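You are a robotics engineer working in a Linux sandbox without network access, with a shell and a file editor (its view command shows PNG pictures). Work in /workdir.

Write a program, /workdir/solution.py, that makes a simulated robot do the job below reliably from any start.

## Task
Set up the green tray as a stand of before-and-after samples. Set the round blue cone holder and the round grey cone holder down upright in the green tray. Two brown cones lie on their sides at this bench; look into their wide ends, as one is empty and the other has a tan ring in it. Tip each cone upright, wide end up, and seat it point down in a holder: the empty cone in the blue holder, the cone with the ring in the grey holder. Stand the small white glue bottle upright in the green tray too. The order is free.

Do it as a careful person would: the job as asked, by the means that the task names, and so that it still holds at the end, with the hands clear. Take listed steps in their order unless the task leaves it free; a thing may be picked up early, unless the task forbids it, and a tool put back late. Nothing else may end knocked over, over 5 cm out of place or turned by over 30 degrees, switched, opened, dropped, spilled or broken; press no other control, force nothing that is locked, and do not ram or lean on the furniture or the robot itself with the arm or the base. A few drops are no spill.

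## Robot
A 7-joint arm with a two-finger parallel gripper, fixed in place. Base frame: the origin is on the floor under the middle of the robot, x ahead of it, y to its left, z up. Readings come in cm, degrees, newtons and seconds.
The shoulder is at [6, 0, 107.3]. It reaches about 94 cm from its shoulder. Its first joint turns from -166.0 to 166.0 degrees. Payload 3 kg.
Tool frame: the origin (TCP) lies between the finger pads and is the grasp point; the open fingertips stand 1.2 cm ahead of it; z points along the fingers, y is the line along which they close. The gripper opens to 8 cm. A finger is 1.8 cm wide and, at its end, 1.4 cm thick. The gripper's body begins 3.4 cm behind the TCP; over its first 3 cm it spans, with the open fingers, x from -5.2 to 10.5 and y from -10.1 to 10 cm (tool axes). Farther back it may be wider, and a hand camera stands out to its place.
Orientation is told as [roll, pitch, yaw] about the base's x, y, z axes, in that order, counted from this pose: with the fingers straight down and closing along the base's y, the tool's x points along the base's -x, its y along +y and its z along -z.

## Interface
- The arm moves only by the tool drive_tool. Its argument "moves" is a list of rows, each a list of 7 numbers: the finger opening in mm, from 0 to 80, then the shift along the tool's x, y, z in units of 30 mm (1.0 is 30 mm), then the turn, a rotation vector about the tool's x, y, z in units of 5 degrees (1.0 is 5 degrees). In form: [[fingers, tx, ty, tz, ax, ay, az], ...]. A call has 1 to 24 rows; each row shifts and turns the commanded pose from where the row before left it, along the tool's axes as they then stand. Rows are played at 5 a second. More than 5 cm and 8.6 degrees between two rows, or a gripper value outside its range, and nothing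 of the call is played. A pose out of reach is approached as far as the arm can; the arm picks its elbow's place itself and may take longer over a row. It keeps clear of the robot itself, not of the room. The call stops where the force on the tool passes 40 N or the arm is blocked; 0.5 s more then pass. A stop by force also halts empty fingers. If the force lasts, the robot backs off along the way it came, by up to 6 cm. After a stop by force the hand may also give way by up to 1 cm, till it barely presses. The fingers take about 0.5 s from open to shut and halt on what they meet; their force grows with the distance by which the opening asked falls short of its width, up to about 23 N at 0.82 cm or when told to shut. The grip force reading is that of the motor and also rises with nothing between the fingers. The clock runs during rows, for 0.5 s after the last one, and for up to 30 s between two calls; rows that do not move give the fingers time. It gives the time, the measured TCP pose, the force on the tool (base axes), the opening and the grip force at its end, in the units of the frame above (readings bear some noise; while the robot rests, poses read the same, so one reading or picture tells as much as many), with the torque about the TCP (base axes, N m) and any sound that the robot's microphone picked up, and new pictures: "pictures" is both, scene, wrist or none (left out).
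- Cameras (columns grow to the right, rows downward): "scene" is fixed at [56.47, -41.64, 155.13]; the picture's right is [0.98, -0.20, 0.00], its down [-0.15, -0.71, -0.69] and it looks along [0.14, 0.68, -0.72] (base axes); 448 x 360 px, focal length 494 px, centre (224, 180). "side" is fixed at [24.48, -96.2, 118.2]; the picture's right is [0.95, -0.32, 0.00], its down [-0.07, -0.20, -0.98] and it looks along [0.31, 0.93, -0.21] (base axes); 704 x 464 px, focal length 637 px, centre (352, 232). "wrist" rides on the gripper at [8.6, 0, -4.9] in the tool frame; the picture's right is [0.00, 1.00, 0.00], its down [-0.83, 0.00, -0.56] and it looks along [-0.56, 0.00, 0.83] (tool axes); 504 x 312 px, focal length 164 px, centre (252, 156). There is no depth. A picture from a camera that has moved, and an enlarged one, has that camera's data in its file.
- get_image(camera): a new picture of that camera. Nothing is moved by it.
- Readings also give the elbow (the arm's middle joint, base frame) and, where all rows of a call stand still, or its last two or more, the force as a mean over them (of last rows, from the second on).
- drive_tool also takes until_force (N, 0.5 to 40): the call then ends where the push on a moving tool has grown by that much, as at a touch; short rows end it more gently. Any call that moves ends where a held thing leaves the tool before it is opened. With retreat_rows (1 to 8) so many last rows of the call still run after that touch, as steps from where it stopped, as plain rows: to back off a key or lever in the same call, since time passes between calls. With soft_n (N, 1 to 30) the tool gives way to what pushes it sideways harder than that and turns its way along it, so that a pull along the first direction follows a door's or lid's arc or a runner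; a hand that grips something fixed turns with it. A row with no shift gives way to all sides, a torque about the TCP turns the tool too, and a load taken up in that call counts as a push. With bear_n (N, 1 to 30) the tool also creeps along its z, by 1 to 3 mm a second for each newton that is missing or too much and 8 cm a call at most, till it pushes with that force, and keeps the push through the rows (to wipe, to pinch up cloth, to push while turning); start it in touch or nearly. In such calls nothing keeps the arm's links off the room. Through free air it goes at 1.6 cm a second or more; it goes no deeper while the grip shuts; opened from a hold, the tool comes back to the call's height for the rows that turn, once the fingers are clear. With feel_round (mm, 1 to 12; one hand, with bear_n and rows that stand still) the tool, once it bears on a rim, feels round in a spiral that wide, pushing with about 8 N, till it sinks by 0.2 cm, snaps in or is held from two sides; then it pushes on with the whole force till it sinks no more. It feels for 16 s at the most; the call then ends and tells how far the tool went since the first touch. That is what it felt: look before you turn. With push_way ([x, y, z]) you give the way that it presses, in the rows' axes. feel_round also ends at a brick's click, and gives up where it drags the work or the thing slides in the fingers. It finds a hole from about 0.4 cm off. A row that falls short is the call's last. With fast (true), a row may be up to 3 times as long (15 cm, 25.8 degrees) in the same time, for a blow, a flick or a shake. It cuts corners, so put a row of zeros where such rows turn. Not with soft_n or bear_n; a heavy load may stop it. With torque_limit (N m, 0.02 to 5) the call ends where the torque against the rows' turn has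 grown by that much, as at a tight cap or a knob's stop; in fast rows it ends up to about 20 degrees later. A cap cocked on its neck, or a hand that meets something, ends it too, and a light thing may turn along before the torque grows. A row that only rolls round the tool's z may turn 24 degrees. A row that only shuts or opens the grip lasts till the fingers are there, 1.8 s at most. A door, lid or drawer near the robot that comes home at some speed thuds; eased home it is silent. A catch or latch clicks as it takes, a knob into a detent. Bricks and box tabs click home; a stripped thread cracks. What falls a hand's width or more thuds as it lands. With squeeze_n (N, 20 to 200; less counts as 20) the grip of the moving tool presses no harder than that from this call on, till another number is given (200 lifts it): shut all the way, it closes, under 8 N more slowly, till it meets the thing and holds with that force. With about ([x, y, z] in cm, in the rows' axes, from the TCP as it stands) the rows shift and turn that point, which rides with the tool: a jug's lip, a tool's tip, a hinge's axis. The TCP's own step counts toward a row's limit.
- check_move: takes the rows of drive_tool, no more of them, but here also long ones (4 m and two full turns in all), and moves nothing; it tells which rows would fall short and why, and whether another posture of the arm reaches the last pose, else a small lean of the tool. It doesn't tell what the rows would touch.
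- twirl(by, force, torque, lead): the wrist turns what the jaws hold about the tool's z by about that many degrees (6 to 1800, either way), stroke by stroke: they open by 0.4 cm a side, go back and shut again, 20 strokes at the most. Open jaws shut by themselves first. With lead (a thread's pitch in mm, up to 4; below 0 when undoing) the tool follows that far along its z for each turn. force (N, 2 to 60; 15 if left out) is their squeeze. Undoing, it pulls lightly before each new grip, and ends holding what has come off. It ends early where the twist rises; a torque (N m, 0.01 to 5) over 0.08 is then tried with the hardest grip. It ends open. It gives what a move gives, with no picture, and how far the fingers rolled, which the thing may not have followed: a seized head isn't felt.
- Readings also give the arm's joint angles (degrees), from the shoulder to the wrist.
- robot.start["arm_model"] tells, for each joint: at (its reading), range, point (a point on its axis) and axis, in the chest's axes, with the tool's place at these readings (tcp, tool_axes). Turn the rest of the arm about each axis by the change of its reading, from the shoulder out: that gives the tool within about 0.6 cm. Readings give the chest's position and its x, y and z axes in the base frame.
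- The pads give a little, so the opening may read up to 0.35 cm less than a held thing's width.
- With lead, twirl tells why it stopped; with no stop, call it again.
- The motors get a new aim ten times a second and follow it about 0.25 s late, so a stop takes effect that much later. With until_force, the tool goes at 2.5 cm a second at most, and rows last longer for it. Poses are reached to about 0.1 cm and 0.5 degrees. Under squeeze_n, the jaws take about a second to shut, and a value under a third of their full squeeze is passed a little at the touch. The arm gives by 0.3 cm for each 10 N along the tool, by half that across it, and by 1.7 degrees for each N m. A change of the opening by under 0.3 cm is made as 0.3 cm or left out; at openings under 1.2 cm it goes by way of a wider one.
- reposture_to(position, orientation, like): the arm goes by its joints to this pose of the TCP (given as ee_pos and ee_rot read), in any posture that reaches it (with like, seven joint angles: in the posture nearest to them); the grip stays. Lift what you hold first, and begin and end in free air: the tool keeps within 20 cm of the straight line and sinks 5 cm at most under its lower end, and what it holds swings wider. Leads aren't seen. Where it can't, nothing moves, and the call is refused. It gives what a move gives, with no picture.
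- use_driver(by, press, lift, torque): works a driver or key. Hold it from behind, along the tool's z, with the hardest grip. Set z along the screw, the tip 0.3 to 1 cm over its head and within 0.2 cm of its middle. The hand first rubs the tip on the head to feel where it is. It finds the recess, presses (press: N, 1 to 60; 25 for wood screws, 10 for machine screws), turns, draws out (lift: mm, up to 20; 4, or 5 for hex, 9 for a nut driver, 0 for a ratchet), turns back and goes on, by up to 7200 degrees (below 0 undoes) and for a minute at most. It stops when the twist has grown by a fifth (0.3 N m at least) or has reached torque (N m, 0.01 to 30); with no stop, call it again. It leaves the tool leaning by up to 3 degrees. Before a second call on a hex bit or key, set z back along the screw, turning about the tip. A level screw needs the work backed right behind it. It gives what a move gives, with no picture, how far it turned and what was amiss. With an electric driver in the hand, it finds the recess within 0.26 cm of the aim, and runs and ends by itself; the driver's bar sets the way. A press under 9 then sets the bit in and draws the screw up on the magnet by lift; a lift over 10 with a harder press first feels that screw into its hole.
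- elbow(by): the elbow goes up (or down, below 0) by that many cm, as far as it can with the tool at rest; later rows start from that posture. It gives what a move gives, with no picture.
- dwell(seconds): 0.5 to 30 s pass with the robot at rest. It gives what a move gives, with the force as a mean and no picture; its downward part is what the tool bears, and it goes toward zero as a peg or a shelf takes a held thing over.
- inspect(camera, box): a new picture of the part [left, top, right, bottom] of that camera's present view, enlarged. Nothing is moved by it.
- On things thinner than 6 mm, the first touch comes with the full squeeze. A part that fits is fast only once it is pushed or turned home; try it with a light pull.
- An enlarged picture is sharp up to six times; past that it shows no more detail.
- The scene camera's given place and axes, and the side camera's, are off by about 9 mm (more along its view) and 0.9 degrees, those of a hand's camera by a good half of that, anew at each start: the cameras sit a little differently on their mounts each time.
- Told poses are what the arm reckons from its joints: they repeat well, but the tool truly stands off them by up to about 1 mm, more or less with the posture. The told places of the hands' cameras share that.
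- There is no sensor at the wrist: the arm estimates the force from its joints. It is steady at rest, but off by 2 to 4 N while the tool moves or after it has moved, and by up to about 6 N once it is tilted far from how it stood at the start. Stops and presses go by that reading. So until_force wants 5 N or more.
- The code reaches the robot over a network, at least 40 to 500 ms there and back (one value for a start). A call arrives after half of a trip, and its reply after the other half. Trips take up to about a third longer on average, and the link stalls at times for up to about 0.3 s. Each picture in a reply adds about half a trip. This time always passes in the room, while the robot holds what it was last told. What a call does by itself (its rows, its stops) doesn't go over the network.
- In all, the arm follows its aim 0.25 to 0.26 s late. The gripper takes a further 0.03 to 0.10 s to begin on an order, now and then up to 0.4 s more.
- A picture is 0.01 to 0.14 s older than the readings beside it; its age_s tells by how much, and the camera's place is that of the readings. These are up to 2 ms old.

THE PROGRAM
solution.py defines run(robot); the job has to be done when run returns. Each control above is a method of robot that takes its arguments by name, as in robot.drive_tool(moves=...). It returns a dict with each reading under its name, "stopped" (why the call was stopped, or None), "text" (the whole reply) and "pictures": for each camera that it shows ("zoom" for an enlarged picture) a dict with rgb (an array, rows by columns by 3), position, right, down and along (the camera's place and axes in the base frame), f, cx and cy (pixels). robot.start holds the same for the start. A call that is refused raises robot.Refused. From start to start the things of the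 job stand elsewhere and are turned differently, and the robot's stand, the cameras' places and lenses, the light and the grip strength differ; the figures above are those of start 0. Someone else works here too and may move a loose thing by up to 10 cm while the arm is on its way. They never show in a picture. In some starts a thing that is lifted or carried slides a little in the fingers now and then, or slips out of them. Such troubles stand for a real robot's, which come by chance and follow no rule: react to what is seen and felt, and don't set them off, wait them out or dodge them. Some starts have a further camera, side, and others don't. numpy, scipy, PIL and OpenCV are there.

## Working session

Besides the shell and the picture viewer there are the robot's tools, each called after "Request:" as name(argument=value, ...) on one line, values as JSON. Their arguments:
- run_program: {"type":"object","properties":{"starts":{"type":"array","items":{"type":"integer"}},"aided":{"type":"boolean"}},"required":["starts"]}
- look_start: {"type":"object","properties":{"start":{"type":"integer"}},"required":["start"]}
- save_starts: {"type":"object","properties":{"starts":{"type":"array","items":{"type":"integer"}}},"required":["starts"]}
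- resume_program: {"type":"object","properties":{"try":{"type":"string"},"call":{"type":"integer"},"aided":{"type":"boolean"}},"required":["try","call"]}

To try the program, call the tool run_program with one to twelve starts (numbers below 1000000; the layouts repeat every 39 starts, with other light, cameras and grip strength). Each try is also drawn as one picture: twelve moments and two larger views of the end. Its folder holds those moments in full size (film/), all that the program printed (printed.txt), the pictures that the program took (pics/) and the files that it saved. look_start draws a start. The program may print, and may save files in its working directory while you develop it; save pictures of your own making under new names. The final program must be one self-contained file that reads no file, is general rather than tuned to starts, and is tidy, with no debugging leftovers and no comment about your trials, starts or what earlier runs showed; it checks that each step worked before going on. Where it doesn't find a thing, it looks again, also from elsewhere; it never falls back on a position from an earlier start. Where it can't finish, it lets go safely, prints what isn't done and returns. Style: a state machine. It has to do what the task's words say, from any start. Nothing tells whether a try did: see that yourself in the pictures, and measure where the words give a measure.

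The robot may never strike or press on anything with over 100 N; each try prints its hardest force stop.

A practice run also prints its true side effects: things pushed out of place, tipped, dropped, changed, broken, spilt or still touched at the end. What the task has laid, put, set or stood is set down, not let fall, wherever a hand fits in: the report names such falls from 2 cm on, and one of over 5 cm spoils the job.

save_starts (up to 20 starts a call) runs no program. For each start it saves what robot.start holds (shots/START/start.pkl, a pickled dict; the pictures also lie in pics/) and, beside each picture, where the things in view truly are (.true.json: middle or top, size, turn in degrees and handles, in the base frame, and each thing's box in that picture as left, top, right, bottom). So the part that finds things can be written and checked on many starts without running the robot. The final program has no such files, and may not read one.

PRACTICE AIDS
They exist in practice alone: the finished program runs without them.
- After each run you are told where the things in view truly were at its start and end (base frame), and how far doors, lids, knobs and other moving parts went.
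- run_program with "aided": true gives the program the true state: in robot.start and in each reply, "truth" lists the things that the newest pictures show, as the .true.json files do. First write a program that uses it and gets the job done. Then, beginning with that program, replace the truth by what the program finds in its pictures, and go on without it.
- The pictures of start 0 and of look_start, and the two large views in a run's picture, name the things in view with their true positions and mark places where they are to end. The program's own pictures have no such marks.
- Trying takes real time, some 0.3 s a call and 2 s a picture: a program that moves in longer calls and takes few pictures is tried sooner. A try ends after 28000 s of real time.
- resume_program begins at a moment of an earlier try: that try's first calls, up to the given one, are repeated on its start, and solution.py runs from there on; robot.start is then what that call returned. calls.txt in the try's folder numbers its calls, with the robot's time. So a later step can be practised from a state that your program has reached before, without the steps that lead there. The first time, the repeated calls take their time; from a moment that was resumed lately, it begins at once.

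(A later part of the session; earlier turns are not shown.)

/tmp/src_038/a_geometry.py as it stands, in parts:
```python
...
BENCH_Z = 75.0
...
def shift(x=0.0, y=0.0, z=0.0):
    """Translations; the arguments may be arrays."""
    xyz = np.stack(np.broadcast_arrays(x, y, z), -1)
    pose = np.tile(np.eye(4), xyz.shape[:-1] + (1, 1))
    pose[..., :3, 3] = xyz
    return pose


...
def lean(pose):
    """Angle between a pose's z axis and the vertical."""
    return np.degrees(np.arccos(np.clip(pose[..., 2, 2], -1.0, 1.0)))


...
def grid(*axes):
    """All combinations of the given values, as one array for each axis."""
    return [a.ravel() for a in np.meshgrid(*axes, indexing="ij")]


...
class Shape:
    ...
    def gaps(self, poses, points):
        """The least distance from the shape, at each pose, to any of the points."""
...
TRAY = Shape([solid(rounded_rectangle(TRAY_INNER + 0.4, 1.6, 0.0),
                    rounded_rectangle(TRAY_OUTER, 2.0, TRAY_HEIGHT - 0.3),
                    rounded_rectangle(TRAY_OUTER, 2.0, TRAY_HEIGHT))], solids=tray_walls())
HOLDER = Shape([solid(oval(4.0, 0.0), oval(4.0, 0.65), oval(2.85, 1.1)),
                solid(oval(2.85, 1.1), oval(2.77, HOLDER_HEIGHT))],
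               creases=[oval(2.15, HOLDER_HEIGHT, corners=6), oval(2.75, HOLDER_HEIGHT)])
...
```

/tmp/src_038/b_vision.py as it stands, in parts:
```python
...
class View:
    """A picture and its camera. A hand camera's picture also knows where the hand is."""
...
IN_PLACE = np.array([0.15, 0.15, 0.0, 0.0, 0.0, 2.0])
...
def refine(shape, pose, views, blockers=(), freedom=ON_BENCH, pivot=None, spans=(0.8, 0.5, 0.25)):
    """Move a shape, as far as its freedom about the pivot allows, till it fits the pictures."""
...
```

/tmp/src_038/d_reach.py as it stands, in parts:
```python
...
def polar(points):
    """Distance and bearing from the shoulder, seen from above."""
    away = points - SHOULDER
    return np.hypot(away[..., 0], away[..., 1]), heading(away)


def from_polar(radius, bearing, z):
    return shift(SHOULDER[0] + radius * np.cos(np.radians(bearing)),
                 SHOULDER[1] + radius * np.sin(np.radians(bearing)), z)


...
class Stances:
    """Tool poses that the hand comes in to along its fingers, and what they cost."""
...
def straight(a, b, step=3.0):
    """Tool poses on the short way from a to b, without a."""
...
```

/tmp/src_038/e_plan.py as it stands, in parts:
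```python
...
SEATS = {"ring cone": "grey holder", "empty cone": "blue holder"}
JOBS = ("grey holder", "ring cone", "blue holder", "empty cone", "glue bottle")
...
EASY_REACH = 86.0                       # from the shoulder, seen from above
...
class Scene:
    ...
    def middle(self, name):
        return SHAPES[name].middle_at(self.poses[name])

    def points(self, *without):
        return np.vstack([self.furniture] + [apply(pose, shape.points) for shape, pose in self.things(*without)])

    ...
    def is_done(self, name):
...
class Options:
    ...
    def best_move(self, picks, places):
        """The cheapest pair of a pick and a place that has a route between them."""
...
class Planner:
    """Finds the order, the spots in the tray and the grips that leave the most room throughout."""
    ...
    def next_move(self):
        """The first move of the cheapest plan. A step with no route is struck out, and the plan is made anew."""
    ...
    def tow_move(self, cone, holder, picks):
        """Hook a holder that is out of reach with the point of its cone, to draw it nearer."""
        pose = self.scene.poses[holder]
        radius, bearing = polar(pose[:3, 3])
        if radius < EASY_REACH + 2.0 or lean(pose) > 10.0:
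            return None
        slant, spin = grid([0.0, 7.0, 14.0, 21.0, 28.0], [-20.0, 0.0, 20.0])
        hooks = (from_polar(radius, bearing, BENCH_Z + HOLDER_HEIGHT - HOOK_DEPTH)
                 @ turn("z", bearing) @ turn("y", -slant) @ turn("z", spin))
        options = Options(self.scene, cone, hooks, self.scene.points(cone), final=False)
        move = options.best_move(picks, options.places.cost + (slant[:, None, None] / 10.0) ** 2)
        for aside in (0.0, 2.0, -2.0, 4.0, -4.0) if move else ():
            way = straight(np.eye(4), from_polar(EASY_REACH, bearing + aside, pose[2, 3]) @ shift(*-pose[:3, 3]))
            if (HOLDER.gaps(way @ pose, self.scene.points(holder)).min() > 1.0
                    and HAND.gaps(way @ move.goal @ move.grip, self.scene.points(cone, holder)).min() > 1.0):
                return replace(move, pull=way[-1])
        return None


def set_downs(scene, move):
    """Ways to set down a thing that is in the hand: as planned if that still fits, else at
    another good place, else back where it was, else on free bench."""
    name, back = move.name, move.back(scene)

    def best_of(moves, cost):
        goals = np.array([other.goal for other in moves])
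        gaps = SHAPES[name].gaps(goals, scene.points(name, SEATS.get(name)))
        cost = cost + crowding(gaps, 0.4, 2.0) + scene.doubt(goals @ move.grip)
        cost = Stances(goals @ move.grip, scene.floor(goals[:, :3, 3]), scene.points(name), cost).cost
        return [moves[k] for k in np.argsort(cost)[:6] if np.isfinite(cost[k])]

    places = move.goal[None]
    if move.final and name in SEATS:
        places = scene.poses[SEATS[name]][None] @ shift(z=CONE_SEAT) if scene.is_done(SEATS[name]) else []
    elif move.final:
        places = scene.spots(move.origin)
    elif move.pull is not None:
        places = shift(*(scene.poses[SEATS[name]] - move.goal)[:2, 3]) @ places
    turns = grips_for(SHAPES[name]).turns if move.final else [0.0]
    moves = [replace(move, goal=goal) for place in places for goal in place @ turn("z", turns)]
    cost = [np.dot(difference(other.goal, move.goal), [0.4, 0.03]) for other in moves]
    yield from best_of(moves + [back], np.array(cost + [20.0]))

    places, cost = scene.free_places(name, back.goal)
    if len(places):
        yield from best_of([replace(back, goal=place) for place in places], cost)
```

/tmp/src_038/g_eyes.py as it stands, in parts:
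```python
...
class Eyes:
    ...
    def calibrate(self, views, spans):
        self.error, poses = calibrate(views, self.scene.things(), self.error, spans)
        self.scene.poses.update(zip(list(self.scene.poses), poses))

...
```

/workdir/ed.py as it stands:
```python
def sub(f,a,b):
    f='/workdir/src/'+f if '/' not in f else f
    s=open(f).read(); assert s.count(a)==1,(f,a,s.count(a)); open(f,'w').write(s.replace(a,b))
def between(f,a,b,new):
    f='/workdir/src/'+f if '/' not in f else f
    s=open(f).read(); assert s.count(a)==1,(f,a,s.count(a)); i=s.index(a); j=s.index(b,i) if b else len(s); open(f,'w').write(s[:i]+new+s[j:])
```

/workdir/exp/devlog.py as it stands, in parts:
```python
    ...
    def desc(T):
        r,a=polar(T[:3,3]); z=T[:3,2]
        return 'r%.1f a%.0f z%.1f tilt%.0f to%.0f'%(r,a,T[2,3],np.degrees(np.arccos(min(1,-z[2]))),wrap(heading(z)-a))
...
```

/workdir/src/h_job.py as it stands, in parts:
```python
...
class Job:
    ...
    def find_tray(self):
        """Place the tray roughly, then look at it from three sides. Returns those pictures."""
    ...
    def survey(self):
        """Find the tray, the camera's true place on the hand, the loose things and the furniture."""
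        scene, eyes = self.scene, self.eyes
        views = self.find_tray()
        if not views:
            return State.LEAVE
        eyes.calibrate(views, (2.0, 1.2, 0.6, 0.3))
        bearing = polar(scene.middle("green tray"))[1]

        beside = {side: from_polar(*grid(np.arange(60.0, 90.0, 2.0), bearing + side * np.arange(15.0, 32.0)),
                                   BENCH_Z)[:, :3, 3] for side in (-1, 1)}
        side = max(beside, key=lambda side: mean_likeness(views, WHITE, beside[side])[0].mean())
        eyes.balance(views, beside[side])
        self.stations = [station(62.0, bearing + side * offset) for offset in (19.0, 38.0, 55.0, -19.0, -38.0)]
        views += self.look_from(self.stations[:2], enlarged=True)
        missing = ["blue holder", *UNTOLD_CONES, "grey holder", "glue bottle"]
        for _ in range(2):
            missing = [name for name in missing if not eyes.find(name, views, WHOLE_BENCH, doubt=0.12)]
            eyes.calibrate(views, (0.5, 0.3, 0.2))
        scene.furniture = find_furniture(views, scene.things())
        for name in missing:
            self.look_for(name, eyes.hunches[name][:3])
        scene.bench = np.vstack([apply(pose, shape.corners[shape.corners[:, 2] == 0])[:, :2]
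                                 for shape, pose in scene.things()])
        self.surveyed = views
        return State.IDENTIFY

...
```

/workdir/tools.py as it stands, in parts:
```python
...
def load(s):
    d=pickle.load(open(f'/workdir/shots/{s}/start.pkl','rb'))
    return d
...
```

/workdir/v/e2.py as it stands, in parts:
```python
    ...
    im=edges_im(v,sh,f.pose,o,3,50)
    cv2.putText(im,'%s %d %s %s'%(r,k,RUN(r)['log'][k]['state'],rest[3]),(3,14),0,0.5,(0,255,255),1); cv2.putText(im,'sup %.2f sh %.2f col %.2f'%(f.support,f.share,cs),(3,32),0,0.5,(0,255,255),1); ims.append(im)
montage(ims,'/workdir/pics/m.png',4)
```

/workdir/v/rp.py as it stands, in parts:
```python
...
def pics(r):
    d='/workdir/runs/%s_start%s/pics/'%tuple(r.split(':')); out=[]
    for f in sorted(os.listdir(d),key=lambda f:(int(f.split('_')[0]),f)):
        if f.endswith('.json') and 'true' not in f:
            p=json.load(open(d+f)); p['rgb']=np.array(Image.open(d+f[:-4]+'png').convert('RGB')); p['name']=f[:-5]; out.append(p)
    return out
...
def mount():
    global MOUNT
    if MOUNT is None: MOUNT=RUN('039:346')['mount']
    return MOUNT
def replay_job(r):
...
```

```bash
cd /workdir && cat src/f_arm.py src/g_eyes.py; cat exp/devlog.py; cat v/rp.py v/rp2.py v/rp5.py
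```

```text
# ---------------------------------------------------------------- the arm

FELL_SHORT = "the arm fell short"


class Arm:
    """Moves the tool along lists of poses and keeps the latest readings."""
    ROWS = 24

    def __init__(self, robot):
        self.robot = robot
        self.ordered = FULL_OPENING
        self.note(robot.start)

    def note(self, reply):
        roll, pitch, yaw = reply["ee_rot"]
        self.pose = (shift(*reply["ee_pos"]) @ turn("z", yaw) @ turn("y", pitch) @ turn("x", roll)
                     @ FINGERS_DOWN)
        self.opening, self.joints = reply["opening"], reply["joint angles"]
        self.roll = self.joints[6] + self.joints[4] * np.cos(np.radians(self.joints[5]))
        return reply["stopped"]

    def rows(self, way):
        steps = inverse(np.vstack([self.pose[None], way[:-1]])) @ way
        turns = Rotation.from_matrix(steps[:, :3, :3]).as_rotvec(degrees=True)
        return np.column_stack([np.full(len(way), 10 * self.ordered), steps[:, :3, 3] / 3, turns / 5]).tolist()

    def is_at(self, goal, distance=0.5, angle=2.0):
        return bool(np.all(np.less(difference(self.pose, goal), (distance, angle))))

    def follow(self, way, **options):
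        """Drive through the poses and come to rest. Tells why the arm stopped early, if it did."""
        way = np.vstack([way, way[-1:], way[-1:]])
        while len(way):
            way = np.vstack([straight(self.pose, way[0], 4.0)[:-1], way])
            stopped = self.note(self.robot.drive_tool(moves=self.rows(way[:self.ROWS]), **options))
            if stopped:
                return stopped
            if not self.is_at(way[:self.ROWS][-1], 3.0, 12.0):
                return FELL_SHORT
            way = way[self.ROWS:]
        return None

    def move_to(self, goal, step=1.5, **options):
        return self.follow(np.vstack([straight(self.pose, goal, step)[:-1], goal[None]]), **options)

    def reaches(self, way):
        """Whether the arm can follow the poses, going by their first stretch and by a sample of them all."""
        parts = [way[:self.ROWS]]
        if len(way) > self.ROWS:
            parts.append(way[np.linspace(0, len(way) - 1, self.ROWS).astype(int)])
        try:
            return all("every row is in reach" in self.robot.check_move(moves=self.rows(part))["text"]
                       for part in parts)
        except self.robot.Refused:
            return False

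    def travel(self, goal, points, *load):
        """Go to a pose by a route that keeps clear of the points. Tells whether the arm got there.
        If a joint comes to its end on the way, the arm goes back the way it came."""
        if self.is_at(goal):
            return True
        start = self.pose
        way = next(filter(self.reaches, routes(start, self.roll, goal, points, *load)[:8]), None)
        if way is None:
            return False
        stopped = self.follow(way)
        if stopped == FELL_SHORT:
            got_to = np.argmin([np.dot(difference(self.pose, pose), [1.0, 0.3]) for pose in way])
            self.follow(np.vstack([way[:got_to][::-1], start[None]]))
        return not stopped and self.is_at(goal, 1.0, 4.0)

    def is_twisted(self):
        """Whether the upper arm or the wrist has rolled over, which leaves the joints little room."""
        return abs(self.joints[2]) > 100.0 or (abs(self.joints[4]) > 100.0 and self.joints[5] < 10.0)

    def untwist(self, goal):
        """Go to a pose by the joints, and take the plain posture there. This needs free air all round."""
        plain = [polar(goal[:3, 3])[1], 20.0, 0.0, 95.0, 0.0, 65.0, Postures(goal[None]).roll[0]]
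        angles = Rotation.from_matrix((goal @ inverse(FINGERS_DOWN))[:3, :3]).as_euler("xyz", degrees=True)
        self.note(self.robot.reposture_to(position=goal[:3, 3].tolist(), orientation=angles.tolist(),
                                          like=np.array(plain).tolist()))

    def is_empty(self):
        """Whether the fingers, once they have come to rest, are shut on nothing."""
        self.set_fingers(0.0)
        return self.opening < 0.1

    def set_fingers(self, opening):
        self.ordered = opening
        self.note(self.robot.drive_tool(moves=self.rows(np.array([self.pose] * 3))))


# ---------------------------------------------------------------- the hand camera

Sight = Enum("Sight", "SAME MOVED HIDDEN GONE")
CONVINCING = {TRAY: 0.5, HOLDER: 0.58, CONE: 0.66, BOTTLE: 0.55}    # outline support that counts as found
UNUSUAL = 0.08                                                      # more is asked of a toppled thing
LOOKALIKE_TURNS = {TRAY: [0.0], HOLDER: [0.0, 20.0, -20.0], CONE: [0.0], BOTTLE: [0.0, 36.0, -36.0, 72.0, -72.0]}
MIDDLE_PART = np.array([0.18, 0.083, 0.82, 0.724])                  # of the picture, clear of the fingers


def tiles_round(point, reach):
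    tiles = bench_grid(6.0, BENCH_Z).reshape(-1, 3)
    return tiles[(np.linalg.norm((tiles - point)[:, :2], axis=1) < reach) & (np.abs(polar(tiles)[0] - 72) < 31)]


WHOLE_BENCH = tiles_round(SHOULDER, np.inf)


class Eyes:
    """Takes the hand camera's pictures and keeps the scene in step with them."""

    def __init__(self, robot, arm, scene):
        self.robot, self.arm, self.scene = robot, arm, scene
        self.mount = inverse(arm.pose) @ View(robot.start["pictures"]["wrist"]).told
        self.error = np.zeros(6)        # of the camera's told place on the hand
        self.cast = np.zeros(3)         # of its colours
        self.hunches = {}               # where each thing seemed to be in the last search for it

    def look(self, enlarged=False):
        pictures = [self.robot.get_image(camera="wrist")["pictures"]["wrist"]]
        if enlarged:
            part = (MIDDLE_PART * np.tile(pictures[0]["rgb"].shape[1::-1], 2)).round().astype(int).tolist()
            pictures.append(self.robot.inspect(camera="wrist", box=part)["pictures"]["zoom"])
        views = [View(picture, self.mount, self.arm.opening) for picture in pictures]
        for view in views:
            view.camera = view.told @ small_motion(self.error)
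            view.take_off(self.cast)
        return views

    def balance(self, views, bench):
        """Measure the colour cast at points that are mostly bare bench, and take it off the pictures."""
        cast = np.median(np.vstack([view.colours_at(bench) for view in views]), axis=0) - BARE_BENCH
        self.cast += cast
        for view in views:
            view.take_off(cast)

    def calibrate(self, views, spans):
        self.error, poses = calibrate(views, self.scene.things(), self.error, spans)
        self.scene.poses.update(zip(list(self.scene.poses), poses))

    def find(self, name, views, tiles, doubt=0.0, toppled=False):
        """Search the tiles for a thing, and note its pose if it is there beyond the doubt."""
        shape, others = SHAPES[name], self.scene.things(name)
        sharp = sum(view.frames(view.project(tiles)) & (view.scale(tiles) > 2.4) for view in views)
        tiles = tiles[sharp >= len(views) / 3.5]
        fits = search(shape, COLOURS[name], AS_FOUND[shape], views, tiles, self.scene.floor, others)
        if toppled:
            lying = search(shape, COLOURS[name], TOPPLED[shape], views, tiles, self.scene.floor, others)
            fits += [replace(fit, support=fit.support - UNUSUAL) for fit in lying]
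        if SEATS.get(name) in self.scene.poses:
            seated = refine(CONE, self.scene.poses[SEATS[name]] @ shift(z=CONE_SEAT), views, others, IN_SEAT)
            if seated.share > 0.5:
                fits.append(replace(seated, support=self.support(name, seated, views)))
        fits.sort(key=lambda fit: -fit.support)
        self.hunches[name] = [fit.pose[:3, 3] for fit in fits if fit.support > 0.3]
        if fits and toppled and len(views) > 1:
            leaning = refine(shape, fits[0].pose, views, others, ASKEW, spans=(1.5, 1.0, 0.5, 0.25))
            if fits[0].support + 0.15 < leaning.support < 2.5 * fits[0].support:
                fits[0] = replace(leaning, support=leaning.support - UNUSUAL)
        if not fits or fits[0].support < CONVINCING[shape] + doubt:
            return False
        self.scene.poses[name] = fits[0].pose
        return True

    def track(self, name, views, closely=False):
        """Check that a thing is where it was. If it is looked at closely, its pose is measured
        anew, and it is searched for round there if need be."""
        scene, shape = self.scene, SHAPES[name]
        pose, middle, others = scene.poses[name], scene.middle(name), scene.things(name)
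        if min(np.linalg.norm(view.camera[:3, 3] - middle) for view in views) > 40.0:
            return Sight.HIDDEN
        unmoved = refine(shape, pose, views, others, IN_PLACE, spans=(0.35, 0.25))
        if unmoved.share < (0.25 if closely or shape is TRAY else 0.6):
            return Sight.HIDDEN
        if not closely and self.support(name, unmoved, views) > CONVINCING[shape] - 0.25:
            return Sight.SAME
        freedom = IN_SEAT if shape is CONE and lean(pose) < 30 else ON_BENCH
        starts = pose @ turn("z", LOOKALIKE_TURNS[shape] if lean(pose) < 30 else [0.0])
        fits = [refine(shape, start, views, others, freedom) for start in starts]
        best = max(fits + [replace(unmoved, support=unmoved.support - 0.03)], key=lambda fit: fit.support)
        if self.support(name, best, views) > CONVINCING[shape] - 0.1:
            scene.poses[name] = best.pose if closely else pose
        elif shape is TRAY or not closely or not self.find(name, views, tiles_round(middle, 14.0), doubt=0.08):
            return Sight.GONE
        if not closely and np.linalg.norm(shape.middle_at(best.pose) - middle) > 1.5:
            return Sight.GONE
        return Sight.MOVED if np.linalg.norm(scene.middle(name) - middle) > 1.0 else Sight.SAME

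    def support(self, name, fit, views):
        share = colour_share(SHAPES[name], COLOURS[name], fit.pose, views, self.scene.things(name))
        return fit.support * min(1.0, 0.4 + 2.0 * share)

    def grip_now(self, name, grip, views):
        """The grip as the pictures show it, if the thing has slid in the fingers."""
        shape, tool, others = SHAPES[name], views[0].tool, self.scene.things(name)
        unmoved, slid = 0.0, []
        for spin in turn("z", LOOKALIKE_TURNS[shape]):
            start = tool @ inverse(grip) @ spin
            fit = refine(shape, start, views, others, 0.1 * IN_FINGERS[shape], tool, (0.35, 0.25))
            unmoved = max(unmoved, fit.support)
            fit = refine(shape, start, views, others, IN_FINGERS[shape], tool, (1.2, 0.7, 0.35, 0.2))
            slid.append(replace(fit, pose=fit.pose @ inverse(spin)))
        fit = max(slid, key=lambda fit: fit.support)
        return inverse(fit.pose) @ tool if fit.support > max(CONVINCING[shape] - 0.1, unmoved + 0.1) else grip

    def ring_evidence(self, name, views):
        """How light and how little red a cone's mouth is, or None if it doesn't show.
        It is above zero for the tan ring and below zero for the dark brown inside."""
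        view, pose = views[0], self.scene.poses[name]
        mouth = apply(pose, oval(2.1, CONE_LENGTH - 0.2))
        colours = view.colours_at(mouth, self.scene.things(name))
        if len(colours) < 0.7 * len(mouth) or unit(view.camera[:3, 3] - mouth.mean(0)) @ pose[:3, 2] < 0.5:
            return None
        brightness, redness, _ = np.median(colours, axis=0)
        return brightness - 2.0 * redness - 2.2


# ======== development wrapper (not part of the final program)
def run(robot):
    import pickle, time, traceback, resource, faulthandler
    np.set_printoptions(suppress=True,precision=2,linewidth=200)
    out=open('dev.txt','w'); LOG=[]; last={}
    faulthandler.enable(out)
    print([(k,resource.getrlimit(getattr(resource,k))) for k in ('RLIMIT_AS','RLIMIT_CPU','RLIMIT_DATA','RLIMIT_RSS')],file=out)
    def P(*a): print(*a,file=out,flush=True)
    def tp(T):
        o={}
        for t in T or []:
            n=t['name']
            if n=='green packing tray':
                c=t.get('top',t.get('centre')); o['green tray']=np.array([c[0],c[1],77.5]),t
            if n in('blue cone holder','grey cone holder'):
                c=np.array(t.get('top',t.get('centre'))); hs=[h for h in T if h['name']=='cone holder']
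                h=min(hs,key=lambda h:np.linalg.norm(h['centre']-c)) if hs else None
                if h and np.linalg.norm(h['centre']-c)<3: o[n[:4]+' holder']=np.array(h['centre']),h
            if n=='glue bottle': o[n]=np.array(t['centre']),t
            if n in('brown cone','finished cone') and t['centre'][2]>70: o['empty cone' if n[0]=='b' else 'ring cone']=np.array(t['centre']),t
        return o
    class R:
        Refused=robot.Refused; start=robot.start
        def __getattr__(s,k):
            def f(**kw):
                o=getattr(robot,k)(**kw)
                if k in('get_image','inspect'):
                    last['truth']=tp(o.get('truth')); LOG.append(dict(pic=list(o['pictures'].values())[0],truth=o.get('truth'),state=last.get('state'),opening=job.arm.opening,error=job.eyes.error,poses=dict(job.scene.poses),move=job.move and dict(vars(job.move))))
                elif k=='check_move':
                    if 'every row' not in o['text']: P('      check:',o['text'].split('truth')[0][:260].replace('\n',' '))
                else:
                    last['o']=o
                    if o['stopped'] and 'as was asked' not in o['stopped']: P('      STOP',o['stopped'][:200],o['ft_force'])
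                    elif o['stopped']: P('      touch z=%.2f'%o['ee_pos'][2],o['ft_force'])
                return o
            return f
    def desc(T):
        r,a=polar(T[:3,3]); z=T[:3,2]
        return 'r%.1f a%.0f z%.1f tilt%.0f to%.0f'%(r,a,T[2,3],np.degrees(np.arccos(min(1,-z[2]))),wrap(heading(z)-a))
    def off(name):
        t=last.get('truth',{}).get(name)
        if t is None or name not in job.scene.poses: return ''
        p=job.scene.poses[name]; sh=SHAPES[name]; c=apply(p,np.array([[0,0,sh.middle[2]]]))[0]
        per={TRAY:180,HOLDER:60,BOTTLE:180,CONE:60}[sh]
        return '%s err %s yaw %.0f tilt %.0f/%s'%(name[:5],c-t[0],(heading(p[:3,0])-t[1].get('yaw',0)+per/2)%per-per/2,lean(p),t[1].get('tilt'))
    job=Job(R())
    def wrapstate(n):
        g=getattr(job,n)
        def f():
            last['state']=n; t=time.process_time(); s=g(); o=last.get('o',robot.start); m=job.move
            x=''
            if n=='plan' and m: x='%s final=%d | %s | %s'%(m.name,m.final,desc(m.origin@m.grip),desc(m.goal@m.grip))
            if n in('approach','carry','place') and m: x=off(m.name)+' op %.2f q %s'%(job.arm.opening,np.round(o['joint angles']).astype(int))
            if n=='tow': x='%s op %.2f'%(desc(job.arm.pose),job.arm.opening)
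            if n=='grasp': x='op %.2f'%job.arm.opening
            if n in('survey','identify','review','search'): x='%s %s\n      '%(job.eyes.error,len(job.scene.furniture))+'\n      '.join('%s %s %s'%(k,job.scene.middle(k),off(k)) for k in job.scene.poses)
        setattr(job,n,f)
    for n in 'survey identify plan approach grasp carry tow place search review leave'.split(): wrapstate(n)
    def spy(obj,n,fmt):
        g=getattr(obj,n)
        def f(*a,**k):
            r=g(*a,**k); x=fmt(r,*a,**k)
            if x: P('     ',x)
            return r
        setattr(obj,n,f)
    spy(job.eyes,'track',lambda r,name,v,closely=False: r.name not in('SAME','HIDDEN') or (closely and r.name!='SAME') and 1 and '' if False else ('track %s %s %s'%(name,r.name,off(name)) if r.name in('MOVED','GONE') or (closely and r.name=='HIDDEN') else ''))
    spy(job.eyes,'find',lambda r,name,*a,**k: '' if r and last['state']=='survey' else 'find %s %s %s'%(name,r,off(name) if r else ''))
    spy(job.eyes,'grip_now',lambda r,name,g,v: '' if r is g else 'slid %.2f %.1f'%difference(inverse(r),inverse(g)))
    spy(job.eyes,'ring_evidence',lambda r,name,v: 'ring %s %s'%(name,r))
    spy(job.arm,'untwist',lambda r,g: 'UNTWIST %s'%np.round(job.arm.joints))
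    spy(job.arm,'travel',lambda r,g,*a: '' if r else 'travel FAILED %s from %s'%(desc(g),desc(job.arm.pose)))
    try: job.run()
    except Exception: P(traceback.format_exc()); raise
    finally: pickle.dump(dict(start=robot.start,log=LOG,furniture=job.scene.furniture),open('data.pkl','wb'))
# replay the survey of a clean run from its saved pictures
from lg import *
import json,os
from PIL import Image
def pics(r):
    d='/workdir/runs/%s_start%s/pics/'%tuple(r.split(':')); out=[]
    for f in sorted(os.listdir(d),key=lambda f:(int(f.split('_')[0]),f)):
        if f.endswith('.json') and 'true' not in f:
            p=json.load(open(d+f)); p['rgb']=np.array(Image.open(d+f[:-4]+'png').convert('RGB')); p['name']=f[:-5]; out.append(p)
    return out
MOUNT=None
def mount():
    global MOUNT
    if MOUNT is None: MOUNT=RUN('039:346')['mount']
    return MOUNT
def replay_job(r):
    P=pics(r); start={p['name'].split('_')[1]:p for p in P if p['name'].startswith('000')}; rest=[p for p in P if not p['name'].startswith('000')]
    class Rob:
        Refused=RuntimeError
        def get_image(s,camera): return {'pictures':{'wrist':rest.pop(0)}}
        def inspect(s,camera,box): return {'pictures':{'zoom':rest.pop(0)}}
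    rob=Rob(); rob.start=dict(RUN('039:346')['start']); rob.start['pictures']=dict(start)
    job=Job(rob); job.eyes.mount=mount(); job.go=lambda goal: True; job.rest=rest
    return job
def pose_s(p): return '%s yaw %.0f lean %.0f'%(p[:3,3],heading(p[:3,0]),lean(p))
if __name__=='__main__':
    job=replay_job(sys.argv[1]); views=job.find_tray(); print('rough',pose_s(job.scene.poses['green tray']))
    job.eyes.calibrate(views,(2.0,1.2,0.6,0.3)); print('cal',pose_s(job.scene.poses['green tray']),job.eyes.error)
    print('support',refine(TRAY,job.scene.poses['green tray'],views,(),IN_PLACE,spans=(0.25,)).support)
    cv2.imwrite('a.png',np.hstack([draw(v,[(TRAY,job.scene.poses['green tray'])],k=1) for v in views]))
from rp import *
import time
def sup(views,pose): return refine(TRAY,pose,views,(),IN_PLACE,spans=(0.25,)).support
for r in sys.argv[1:]:
    try: job=replay_job(r); views=job.find_tray()
    except Exception as e: print(r,'skip',e); continue
    rough=job.scene.poses['green tray']; out=[]; t=time.process_time()
    for dx,dy in [(0,0),(1,1),(1,-1),(-1,1),(-1,-1)]:
        e,(p,)=calibrate(views,[(TRAY,rough@shift(dx,dy))],np.zeros(6),(2.0,1.2,0.6,0.3)); out.append((sup(views,p),p,e))
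    best=max(out,key=lambda o:o[0])
    print(r,' '.join('%.2f(%.1f)'%(s,np.linalg.norm((p-best[1])[:2,3])) for s,p,e in out),best[1][:2,3],'%.1fs'%(time.process_time()-t),flush=True)
from rp import *
import pickle
sc,err,cast=pickle.load(open('rp3.pkl','rb'))
P={p['name']:p for p in pics('038:343')}
sc.poses['grey holder']=shift(53.97,27.76,75.4); sc.poses['ring cone']=shift(53.97,27.76,75.85)
T={n:View(P[n+'_wrist'],mount()).tool for n in ('076','080','082','087','095','099','106','110')}
pts=apply(sc.poses['ring cone'],CONE.points)
hook=shift(z=-(HOLDER_HEIGHT+1.0))@T['099']; end=shift(z=-(HOOK_DEPTH+3.0))@T['106']
print('x axis',T['099'][:3,0])
for nm,way in (('pull',np.vstack([hook[None],straight(hook,end,2.0)])),('082',T['082'][None]),('095',T['095'][None])):
    po=Postures(way); print(nm); print(' tcp',way[[0,-1],:3,3].ravel()); print(' hand',HAND.gaps(way,pts)); print(' arm',arm_gaps(po.balls,pts)); print(' strain',po.strain,'roll',po.roll); print(po.balls[-1,12:18].ravel())
```

```bash
cd /workdir && cat ed.py && python - <<'E'
from ed import *
sub('g_eyes.py','''    def find(self, name, views, tiles,''','''    def calibrate_on_tray(self, views):
        """Calibrate from several guesses of the tray's place, since its parallel edges are easily confused."""
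        results = []
        for guess in self.scene.poses["green tray"] @ shift(*grid(*[[-1.3, -0.4, 0.4, 1.3]] * 2)):
            error, (tray,) = calibrate(views, [(TRAY, guess)], self.error, (2.0, 1.2, 0.6, 0.3))
            results.append((refine(TRAY, tray, views, (), IN_PLACE, spans=(0.25,)).support, error, tray))
        _, self.error, self.scene.poses["green tray"] = max(results, key=lambda result: result[0])
        self.calibrate(views, (0.3,))

    def find(self, name, views, tiles,''')
sub('h_job.py','''        eyes.calibrate(views, (2.0, 1.2, 0.6, 0.3))
''','''        eyes.calibrate_on_tray(views)
''')
E
bash mk.sh; cat v/lg.py | head -60; ls runs | sed 's/_start.*//' | uniq -c | tail -20; ls runs/038_start343; cat runs/038_start343/*.txt | head -5
```

```text
def sub(f,a,b):
    f='/workdir/src/'+f if '/' not in f else f
    s=open(f).read(); assert s.count(a)==1,(f,a,s.count(a)); open(f,'w').write(s.replace(a,b))
def between(f,a,b,new):
    f='/workdir/src/'+f if '/' not in f else f
    s=open(f).read(); assert s.count(a)==1,(f,a,s.count(a)); i=s.index(a); j=s.index(b,i) if b else len(s); open(f,'w').write(s[:i]+new+s[j:])
import sys; sys.path.insert(0,'/workdir')
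from data import *
from functools import lru_cache
@lru_cache(4)
def RUN(r):
    d=L('/workdir/runs/%s_start%s/data.pkl'%tuple(r.split(':')))
    d['mount']=inverse(Arm(type('R',(),dict(start=d['start']))).pose)@View(d['start']['pictures']['wrist']).told
    return d
def VIEW(r,k):
    d=RUN(r); e=d['log'][k]; v=View(e['pic'],d['mount'],e['opening']); v.camera=v.told@small_motion(e['error'] if e['state']!='survey' else d['log'][7]['error']); return v
def TRUE(r,k): return {NAMES[n]:p for n,(sh,p) in true_poses([t for t in RUN(r)['log'][k]['truth'] if t.get('centre',t.get('top',[0,0,0]))[2]>74]).items()}
def edges_im(v,shape,pose,others=(),k=3,half=70,span=0.25):
    e=Edges(v,shape,pose,span,others); im=cv2.resize(v.rgb[:,:,::-1],None,fx=k,fy=k,interpolation=cv2.INTER_CUBIC)
    im=(255*(im/255.)**0.7).astype(np.uint8)
    P=v.project(apply(pose,e.points)); m=dot(P-e.pixels,e.normals) if len(P) else []
    for p,c,mm in zip(P,e.clear,m): cv2.circle(im,tuple(np.round((p+0.5)*k-0.5).astype(int)),2,(0,255,0) if c and abs(mm)<max(1,0.1*e.scale) else (0,0,255) if c else (255,0,0),-1)
    c=(v.project(apply(pose,shape.middle[None])[0])*k).astype(int); h=half*k
    im=cv2.copyMakeBorder(im,h,h,h,h,0); c=np.clip(c,0,v.size*k)
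    return im[c[1]:c[1]+2*h,c[0]:c[0]+2*h]
def fk(m,q):
    T=np.eye(4); pts=[]
    for a,p,ax,x in zip(m['at'],m['point'],m['axis'],q):
        p=np.array(p)+[0,0,107.3]; pts.append(apply(T,p[None])[0]); T=T@shift(*p)@twist(np.array(ax)*(x-a))@shift(*-p)
    E=shift(*(np.array(m['tcp'])+[0,0,107.3])); E[:3,:3]=np.array(m['tool_axes']).T
    return T@E,np.array(pts)
      1 020
     12 021
     12 022
      4 023
      3 024
      3 025
     12 026
      1 027
      1 028
      1 029
      1 030
      3 031
      2 032
     12 033
      1 034
      1 035
      2 036
      4 037
     12 038
      3 039
calls.txt
film
film.png
pics
printed.txt
solution.py
1 0.5 s check_move
2 5.9 s drive_tool
3 5.9 s get_image
4 6.1 s check_move
5 10.3 s drive_tool
```

```bash
cd /workdir/v && cat > rp6.py <<'E'
from rp import *
import time
for r in sys.argv[1:]:
    try: job=replay_job(r); views=job.find_tray()
    except Exception as e: print(r,'skip',e); continue
    t=time.process_time(); rough=job.scene.poses['green tray']
    job.eyes.calibrate_on_tray(views); p=job.scene.poses['green tray']
    print(r,'sup %.2f'%refine(TRAY,p,views,(),IN_PLACE,spans=(0.25,)).support,'moved',(p-rough)[:2,3],job.eyes.error,'%.1fs'%(time.process_time()-t),flush=True)
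E
export OMP_NUM_THREADS=1 OPENBLAS_NUM_THREADS=1
(python rp6.py $(for i in $(seq 312 323); do echo 026:$i; done) 039:346 $(for i in $(seq 324 329); do echo 033:$i; done) > /tmp/o1 &  python rp6.py $(for i in $(seq 330 335); do echo 033:$i; done) $(for i in $(seq 336 347); do echo 038:$i; done) > /tmp/o2; wait); cat /tmp/o1 /tmp/o2
```

```text
026:312 sup 0.91 moved [ 0.12 -0.73] [-0.5  -0.49 -0.33 -0.58 -0.33 -0.03] 1.9s
026:313 sup 0.95 moved [ 0.42 -0.05] [-0.15 -0.09 -2.23 -0.14 -0.18 -0.06] 2.0s
026:314 sup 0.95 moved [0.05 0.04] [-0.05  0.64 -0.32 -0.42  0.02  0.15] 2.0s
026:315 sup 0.97 moved [ 0.08 -0.22] [-0.01  0.02 -1.11 -0.07  0.09  0.14] 1.9s
026:316 sup 0.85 moved [ 0.46 -0.88] [-0.37 -0.21  0.4  -0.02 -0.36  0.07] 2.2s
026:317 sup 0.97 moved [-0.08 -0.15] [-0.35  0.02 -0.06 -0.37 -0.09  0.06] 2.1s
026:318 sup 0.94 moved [ 0.02 -0.05] [-0.06 -0.46  0.44 -0.31  0.03  0.07] 1.8s
026:319 sup 0.86 moved [-0.49 -0.48] [ 0.08 -0.69 -1.07  0.1   0.17  0.14] 1.9s
026:320 sup 0.96 moved [0.36 0.05] [ 0.11  0.48 -0.81 -0.23  0.22  0.14] 1.9s
026:321 sup 0.97 moved [-0.04 -0.31] [ 0.07  0.07 -0.35  0.17 -0.02 -0.05] 1.6s
026:322 sup 0.87 moved [-0.06 -0.1 ] [ 0.01 -0.17 -0.63 -0.36  0.22  0.07] 2.0s
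026:323 sup 0.88 moved [-0.04  0.03] [-0.08 -0.16 -0.06  0.11  0.04  0.14] 2.7s
039:346 sup 0.99 moved [-0.08  0.07] [ 0.32  0.47  1.44 -0.01  0.33  0.06] 2.0s
033:324 sup 0.87 moved [-0.1  -0.01] [ 0.14 -0.14  0.24  0.08  0.3   0.18] 2.0s
033:325 sup 0.97 moved [-0.01  0.1 ] [ 0.06  0.2   0.91 -0.76  0.02 -0.02] 2.1s
033:326 sup 0.89 moved [-0.24  0.21] [-0.17 -0.07 -0.13 -0.19 -0.01  0.07] 1.7s
033:327 sup 0.98 moved [-0.12 -0.53] [-0.31 -0.31 -0.29  0.01 -0.15  0.03] 1.9s
033:328 sup 0.95 moved [ 0.08 -0.03] [-0.06 -0.02  0.52 -0.04  0.04  0.03] 1.9s
033:329 sup 0.87 moved [-0.09 -0.5 ] [-0.06 -0.46 -0.8   0.18  0.12  0.16] 1.8s
033:330 sup 0.85 moved [-0.14 -0.03] [-0.18 -0.03 -0.06 -0.44  0.01  0.1 ] 2.3s
033:331 sup 0.95 moved [-0.04 -0.12] [ 0.05  0.16 -0.18 -0.15  0.34  0.17] 1.9s
033:332 sup 0.97 moved [-0.48 -0.47] [ 0.08 -0.53  0.63  0.04  0.36  0.2 ] 1.9s
033:333 sup 0.95 moved [ 0.02 -0.07] [-0.22  0.12 -0.43 -0.46  0.04  0.12] 1.9s
033:334 sup 0.96 moved [-0.03 -0.08] [ 0.09  0.04 -0.21  0.05  0.08  0.08] 2.0s
033:335 sup 0.85 moved [0.5  0.21] [-0.42  0.4  -0.29 -0.65 -0.36 -0.  ] 2.0s
038:336 sup 0.95 moved [-0.24 -0.61] [-0.23 -0.24 -1.61 -0.1  -0.18 -0.02] 2.0s
038:337 sup 0.95 moved [ 0.05 -0.11] [ 0.08 -0.06 -0.59 -0.06 -0.01  0.14] 1.8s
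038:338 sup 0.97 moved [-0.24  0.23] [-0.16 -0.43  0.69  0.01  0.13  0.06] 2.0s
038:339 sup 0.96 moved [-0.06 -0.54] [-0.34  0.11 -0.1   0.01 -0.27 -0.08] 2.2s
038:340 sup 0.89 moved [-0.46 -0.46] [ 0.22 -0.12 -0.6  -0.2   0.56  0.16] 2.2s
038:341 sup 0.90 moved [ 0.07 -0.1 ] [-0.02  0.12 -0.27 -0.05 -0.14  0.07] 2.1s
038:342 sup 0.92 moved [ 0.2  -0.22] [-0.1   0.06 -0.27 -0.16  0.07  0.03] 1.9s
038:343 sup 0.96 moved [ 0.29 -0.48] [-0.25  0.23 -0.49  0.11 -0.13  0.06] 2.0s
038:344 sup 0.96 moved [-0.15 -0.03] [-0.01 -0.13  0.25 -0.08  0.03  0.12] 1.7s
038:345 sup 0.92 moved [-0.11 -0.14] [ 0.02 -0.33  0.12  0.12 -0.12  0.06] 2.2s
038:346 sup 0.98 moved [-0.58  0.07] [ 0.32  0.46  1.44 -0.02  0.33  0.07] 2.1s
038:347 sup 0.98 moved [-0.33 -0.21] [-0.17 -0.39 -0.45  0.18 -0.07  0.  ] 1.6s
```

```bash
cd /workdir && python - <<'E'
from ed import *
between('e_plan.py','''        move = options.best_move(picks, options.places.cost + (slant''','''def set_downs''','''        cost, points = options.places.cost + (slant[:, None, None] / 10.0) ** 2, self.scene.points(cone, holder)
        for reach, aside in itertools.product((EASY_REACH, EASY_REACH + 2.0), (0.0, 2.0, -2.0, 4.0, -4.0)):
            way = straight(np.eye(4), from_polar(reach, bearing + aside, pose[2, 3]) @ shift(*-pose[:3, 3]))
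            if HOLDER.gaps(way @ pose, self.scene.points(holder)).min() > 1.0:
                towing = [Stances(pull @ options.places.tools, BENCH_Z, points, cost).cost for pull in way]
                move = options.best_move(picks, np.max(towing, 0))
                if move:
                    return replace(move, pull=way[-1])
        return None


''')
sub('e_plan.py','''        places = shift(*(scene.poses[SEATS[name]] - move.goal)[:2, 3]) @ places
''','''        offset = (scene.poses[SEATS[name]] - move.goal)[:2, 3]
        places = shift(*offset) @ places if np.linalg.norm(offset) < 1.5 else []
''')
E
bash mk.sh; cat v/rp3.py; cat exp/forcetow.py; cat v/p10.py
```

```text
from rp import *
job=replay_job(sys.argv[1]); job.survey(); print(job.eyes.error,len(job.scene.furniture),job.rest[0]['name'])
for n,p in job.scene.poses.items(): print(n,job.scene.middle(n),pose_s(p))
job.identify(); print(job.eyes.error,job.rest[0]['name'])
for n,p in job.scene.poses.items(): print(n,job.scene.middle(n),pose_s(p))
for p in job.rest[:26]:
    T=View(p,mount()).tool; r,a=polar(T[:3,3]); print(p['name'],T[:3,3],'tilt %.0f'%(180-lean(T)),end=' | ')
import pickle; pickle.dump((job.scene,job.eyes.error,job.eyes.cast),open('rp3.pkl','wb'))


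# ======== development only: pretend that far holders are out of reach
_init = Options.__init__
def _forced(self, scene, name, *a, **k):
    _init(self, scene, name, *a, **k)
    if SHAPES[name] is HOLDER and polar(scene.poses[name][:3, 3])[0] > 88.5:
        self.picks.cost = self.picks.cost + np.inf
Options.__init__ = _forced
from p1 import *
import time
for r in sys.argv[1:]:
    sc=scene_at(r,first_plan(r)); t=time.time(); c=Planner(sc); 
    cost=c.least_cost((0,)*len(c.names))
    print(r,'%.1f'%cost,*play(sc,False),'%.0fs'%(time.time()-t),flush=True)
```

```bash
cd /workdir/v && cat p1.py && cat > rp7.py <<'E'
from rp import *
import pickle,time
sc,err,cast=pickle.load(open('rp3.pkl','rb'))
for n,p in sc.poses.items(): print(n,sc.middle(n),polar(sc.middle(n)))
P={p['name']:p for p in pics('038:343')}
T={n:View(P[n+'_wrist'],mount()).tool for n in ('076','080','082','087','095','099','106','110')}
for n,t in T.items(): print(n,t[:3,3],polar(t[:3,3]),180-lean(t))
E
export OMP_NUM_THREADS=1 OPENBLAS_NUM_THREADS=1; python rp7.py
```

```text
from lg import *
from t2 import desc
def scene_at(r,k):
    d=RUN(r); sc=Scene(); sc.poses=dict(d['log'][k]['poses']); sc.furniture=d['furniture']
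    first=next(x for x in d['log'] if x['state']=='identify')['poses']
    sc.bench=np.vstack([apply(p,SHAPES[n].corners[SHAPES[n].corners[:,2]==0])[:,:2] for n,p in first.items()])
    return sc
def first_plan(r): return next(k for k,x in enumerate(RUN(r)['log']) if x['state']=='approach')
def play(sc,show=True):
    out=[]
    for k in range(10):
        pl=Planner(sc); m=pl.next_move()
        if m is None: break
        out.append(m.name.split()[0]+'*'*(not m.final))
        if show: print('  %-11s %d cost%6.1f | %s | %s | %s'%(m.name,m.final,pl.least_cost((0,)*len(pl.names)),desc(m.origin@m.grip),desc(m.goal@m.grip),(inverse(sc.poses['green tray'])@m.goal)[:2,3]),pl.struck)
        sc.poses[m.name]=m.goal
        if all(sc.is_done(n) for n in JOBS): break
    return out,[n for n in JOBS if not sc.is_done(n)]
if __name__=='__main__':
    for r in sys.argv[1:]: print(r); print(play(scene_at(r,first_plan(r))))
green tray [55.78 37.52 77.5 ] (np.float64(62.33559069588113), np.float64(37.00747956294642))
blue holder [89.4  35.16 77.6 ] (np.float64(90.50914884385647), np.float64(22.855861930478834))
grey holder [62.87 16.29 77.6 ] (np.float64(59.16078861569394), np.float64(15.981888792831281))
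glue bottle [99.37  5.78 80.4 ] (np.float64(93.55177654121881), np.float64(3.54082078053044))
empty cone [70.53  6.72 76.75] (np.float64(64.88209374952554), np.float64(5.944908028674846))
ring cone [46.76 36.14 77.15] (np.float64(54.47849800498785), np.float64(41.560014790386354))
076 [61.34 23.74 94.27] (np.float64(60.21944970208701), np.float64(23.21762952078932)) 39.903553523868055
080 [81.73 32.15 88.04] (np.float64(82.2755644575725), np.float64(23.00377097232109)) 41.98667076693252
082 [85.27 33.67 83.59] (np.float64(86.12378291846788), np.float64(23.01364965106652)) 41.96023544360142
087 [73.35 -5.22 87.33] (np.float64(67.54951543017754), np.float64(-4.4316322473329635)) 44.8921388991358
095 [72.29  2.45 80.4 ] (np.float64(66.33751017896353), np.float64(2.1159355582713926)) 44.98636121157088
099 [90.25 36.52 92.73] (np.float64(91.82203487864172), np.float64(23.438165628819146)) 59.871060705085924
106 [79.2  31.79 91.67] (np.float64(79.8051199833888), np.float64(23.47610951213674)) 61.81322814736552
110 [72.04  2.46 81.24] (np.float64(66.08889128396119), np.float64(2.1353222026976497)) 44.5868255376258
```

```bash
cd /workdir/v && cat > rp7.py <<'E'
from rp import *
from p1 import desc
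import pickle,time
sc,err,cast=pickle.load(open('rp3.pkl','rb'))
sc.poses['grey holder']=shift(53.97,27.76,75.4); sc.poses['ring cone']=shift(53.97,27.76,75.85)
def play(sc):
    for k in range(10):
        t=time.time(); pl=Planner(sc); m=pl.next_move()
        if m is None: break
        print('  %-11s %d | %s | %s | %s %.1fs'%(m.name,m.final,desc(m.origin@m.grip),desc(m.goal@m.grip),None if m.pull is None else m.pull[:2,3],time.time()-t))
        if m.pull is not None: sc.poses[SEATS[m.name]]=m.pull@sc.poses[SEATS[m.name]]
        else: sc.poses[m.name]=m.goal
    print([n for n in JOBS if not sc.is_done(n)])
base=dict(sc.poses)
for r in (93,94.5,96,98):
    sc.poses=dict(base); sc.poses['blue holder']=from_polar(r,23.4,75.0); print(r); play(sc)
E
export OMP_NUM_THREADS=1 OPENBLAS_NUM_THREADS=1; python rp7.py
```

```text
93
  empty cone  0 | r66.3 tilt 39 to  87 st 0.4 q7    4 | r90.6 tilt 47 to   0 st 0.1 q7   -2 | [-6.42 -2.78] 2.7s
  blue holder 1 | r85.9 tilt 24 to  -8 st 0.4 q7 -169 | r70.4 tilt 24 to  15 st 0.6 q7 -186 | None 1.6s
  empty cone  1 | r66.3 tilt 39 to  87 st 0.4 q7    4 | r69.2 tilt 40 to   0 st 0.1 q7   -2 | None 0.9s
['glue bottle']
94.5
  empty cone  0 | r66.3 tilt 39 to  87 st 0.4 q7    4 | r92.1 tilt 47 to   0 st 1.5 q7   -2 | [-7.8  -3.38] 1.8s
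  blue holder 1 | r85.9 tilt 24 to  -8 st 0.4 q7 -169 | r70.4 tilt 24 to  15 st 0.6 q7 -186 | None 1.9s
  empty cone  1 | r66.3 tilt 39 to  87 st 0.4 q7    4 | r69.2 tilt 40 to   0 st 0.1 q7   -2 | None 1.1s
['glue bottle']
96
  empty cone  0 | r66.3 tilt 51 to 103 st 0.4 q7    4 | r91.3 tilt 45 to   0 st 0.9 q7   -2 | [-9.18 -3.97] 1.7s
  blue holder 1 | r85.9 tilt 24 to  -8 st 0.4 q7 -169 | r70.4 tilt 24 to  15 st 0.6 q7 -186 | None 1.7s
  empty cone  1 | r66.3 tilt 39 to  87 st 0.4 q7    4 | r69.2 tilt 40 to   0 st 0.1 q7   -2 | None 0.9s
['glue bottle']
98
['blue holder', 'empty cone', 'glue bottle']
```

```bash
cd /workdir && cp solution.py /tmp/sol_new.py && cat /tmp/src_038/[a-z]_*.py exp/devlog.py > solution.py && cd v && export OMP_NUM_THREADS=1 OPENBLAS_NUM_THREADS=1; python rp7.py | grep -v "holder 1\|cone  1"; cd ..; cp /tmp/sol_new.py solution.py; head -20 data.py
```

```text
93
  empty cone  0 | r66.3 tilt 39 to  87 st 0.4 q7    4 | r90.6 tilt 47 to   0 st 0.1 q7   -2 | [-6.42 -2.78] 2.9s
['glue bottle']
94.5
  empty cone  0 | r66.3 tilt 39 to  87 st 0.4 q7    4 | r92.1 tilt 47 to   0 st 1.5 q7   -2 | [-7.8  -3.38] 1.9s
['glue bottle']
96
  empty cone  0 | r66.3 tilt 51 to 103 st 0.4 q7    4 | r91.3 tilt 45 to   0 st 0.9 q7   -2 | [-9.18 -3.97] 2.0s
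['glue bottle']
98
['blue holder', 'empty cone', 'glue bottle']
from dev import *
import glob
np.set_printoptions(suppress=True,precision=2,linewidth=220)
NAMES={'tray':'green tray','grey':'grey holder','blue':'blue holder','bottle':'glue bottle','finis':'ring cone','brown':'empty cone'}
def surveys():
    for f in sorted(glob.glob('/workdir/runs/00[79]_start*/data.pkl')):
        s=int(f.split('start')[1].split('/')[0]); d=L(f)
        T={}
        for t in d['start']['truth']+[t for v in d['views'] for t in v['truth']]:
            c=t.get('centre',t.get('top'))
            if c and c[2]>74: T.setdefault(t['name'],t)
        yield s,d,{NAMES[k]:p for k,(sh,p) in true_poses(list(T.values())).items()},T
def bench_frame(P):
    d=P['empty cone']; yaw=heading(d[:3,2])+15; yaw=0 if abs(yaw)<20 else -45
    c=apply(d,CONE.middle[None])[0]
    return shift(c[0],c[1],0)@turn('z',yaw)@shift(-45.2,-54.6,0)
```

```bash
cd /workdir/v && sed -i 's/for r in (93,94.5,96,98)/for r in (96.5,97,97.5)/' rp7.py && export OMP_NUM_THREADS=1 OPENBLAS_NUM_THREADS=1; python rp7.py
```

```text
96.5
  empty cone  0 | r66.3 tilt 45 to  96 st 0.4 q7    4 | r91.9 tilt 52 to  14 st 1.6 q7  -48 | [-9.64 -4.17] 2.8s
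  blue holder 1 | r85.9 tilt 24 to  -8 st 0.4 q7 -169 | r70.4 tilt 24 to  15 st 0.6 q7 -186 | None 2.0s
  empty cone  1 | r66.3 tilt 39 to  87 st 0.4 q7    4 | r69.2 tilt 40 to   0 st 0.1 q7   -2 | None 1.1s
['glue bottle']
97
  empty cone  0 | r66.3 tilt 51 to 103 st 0.4 q7    4 | r91.3 tilt 51 to  11 st 1.0 q7  -48 | [-10.1   -4.37] 1.9s
  blue holder 1 | r85.9 tilt 24 to  -8 st 0.4 q7 -169 | r70.4 tilt 24 to  15 st 0.6 q7 -186 | None 2.0s
  empty cone  1 | r66.3 tilt 39 to  87 st 0.4 q7    4 | r69.2 tilt 40 to   0 st 0.1 q7   -2 | None 1.1s
['glue bottle']
97.5
  empty cone  0 | r66.3 tilt 51 to 103 st 0.4 q7    4 | r91.8 tilt 51 to  11 st 1.5 q7  -42 | [-10.55  -4.57] 1.7s
  blue holder 1 | r85.9 tilt 24 to  -8 st 0.4 q7 -169 | r70.4 tilt 24 to  15 st 0.6 q7 -186 | None 1.8s
  empty cone  1 | r66.3 tilt 39 to  87 st 0.4 q7    4 | r69.2 tilt 40 to   0 st 0.1 q7   -2 | None 1.0s
['glue bottle']
```

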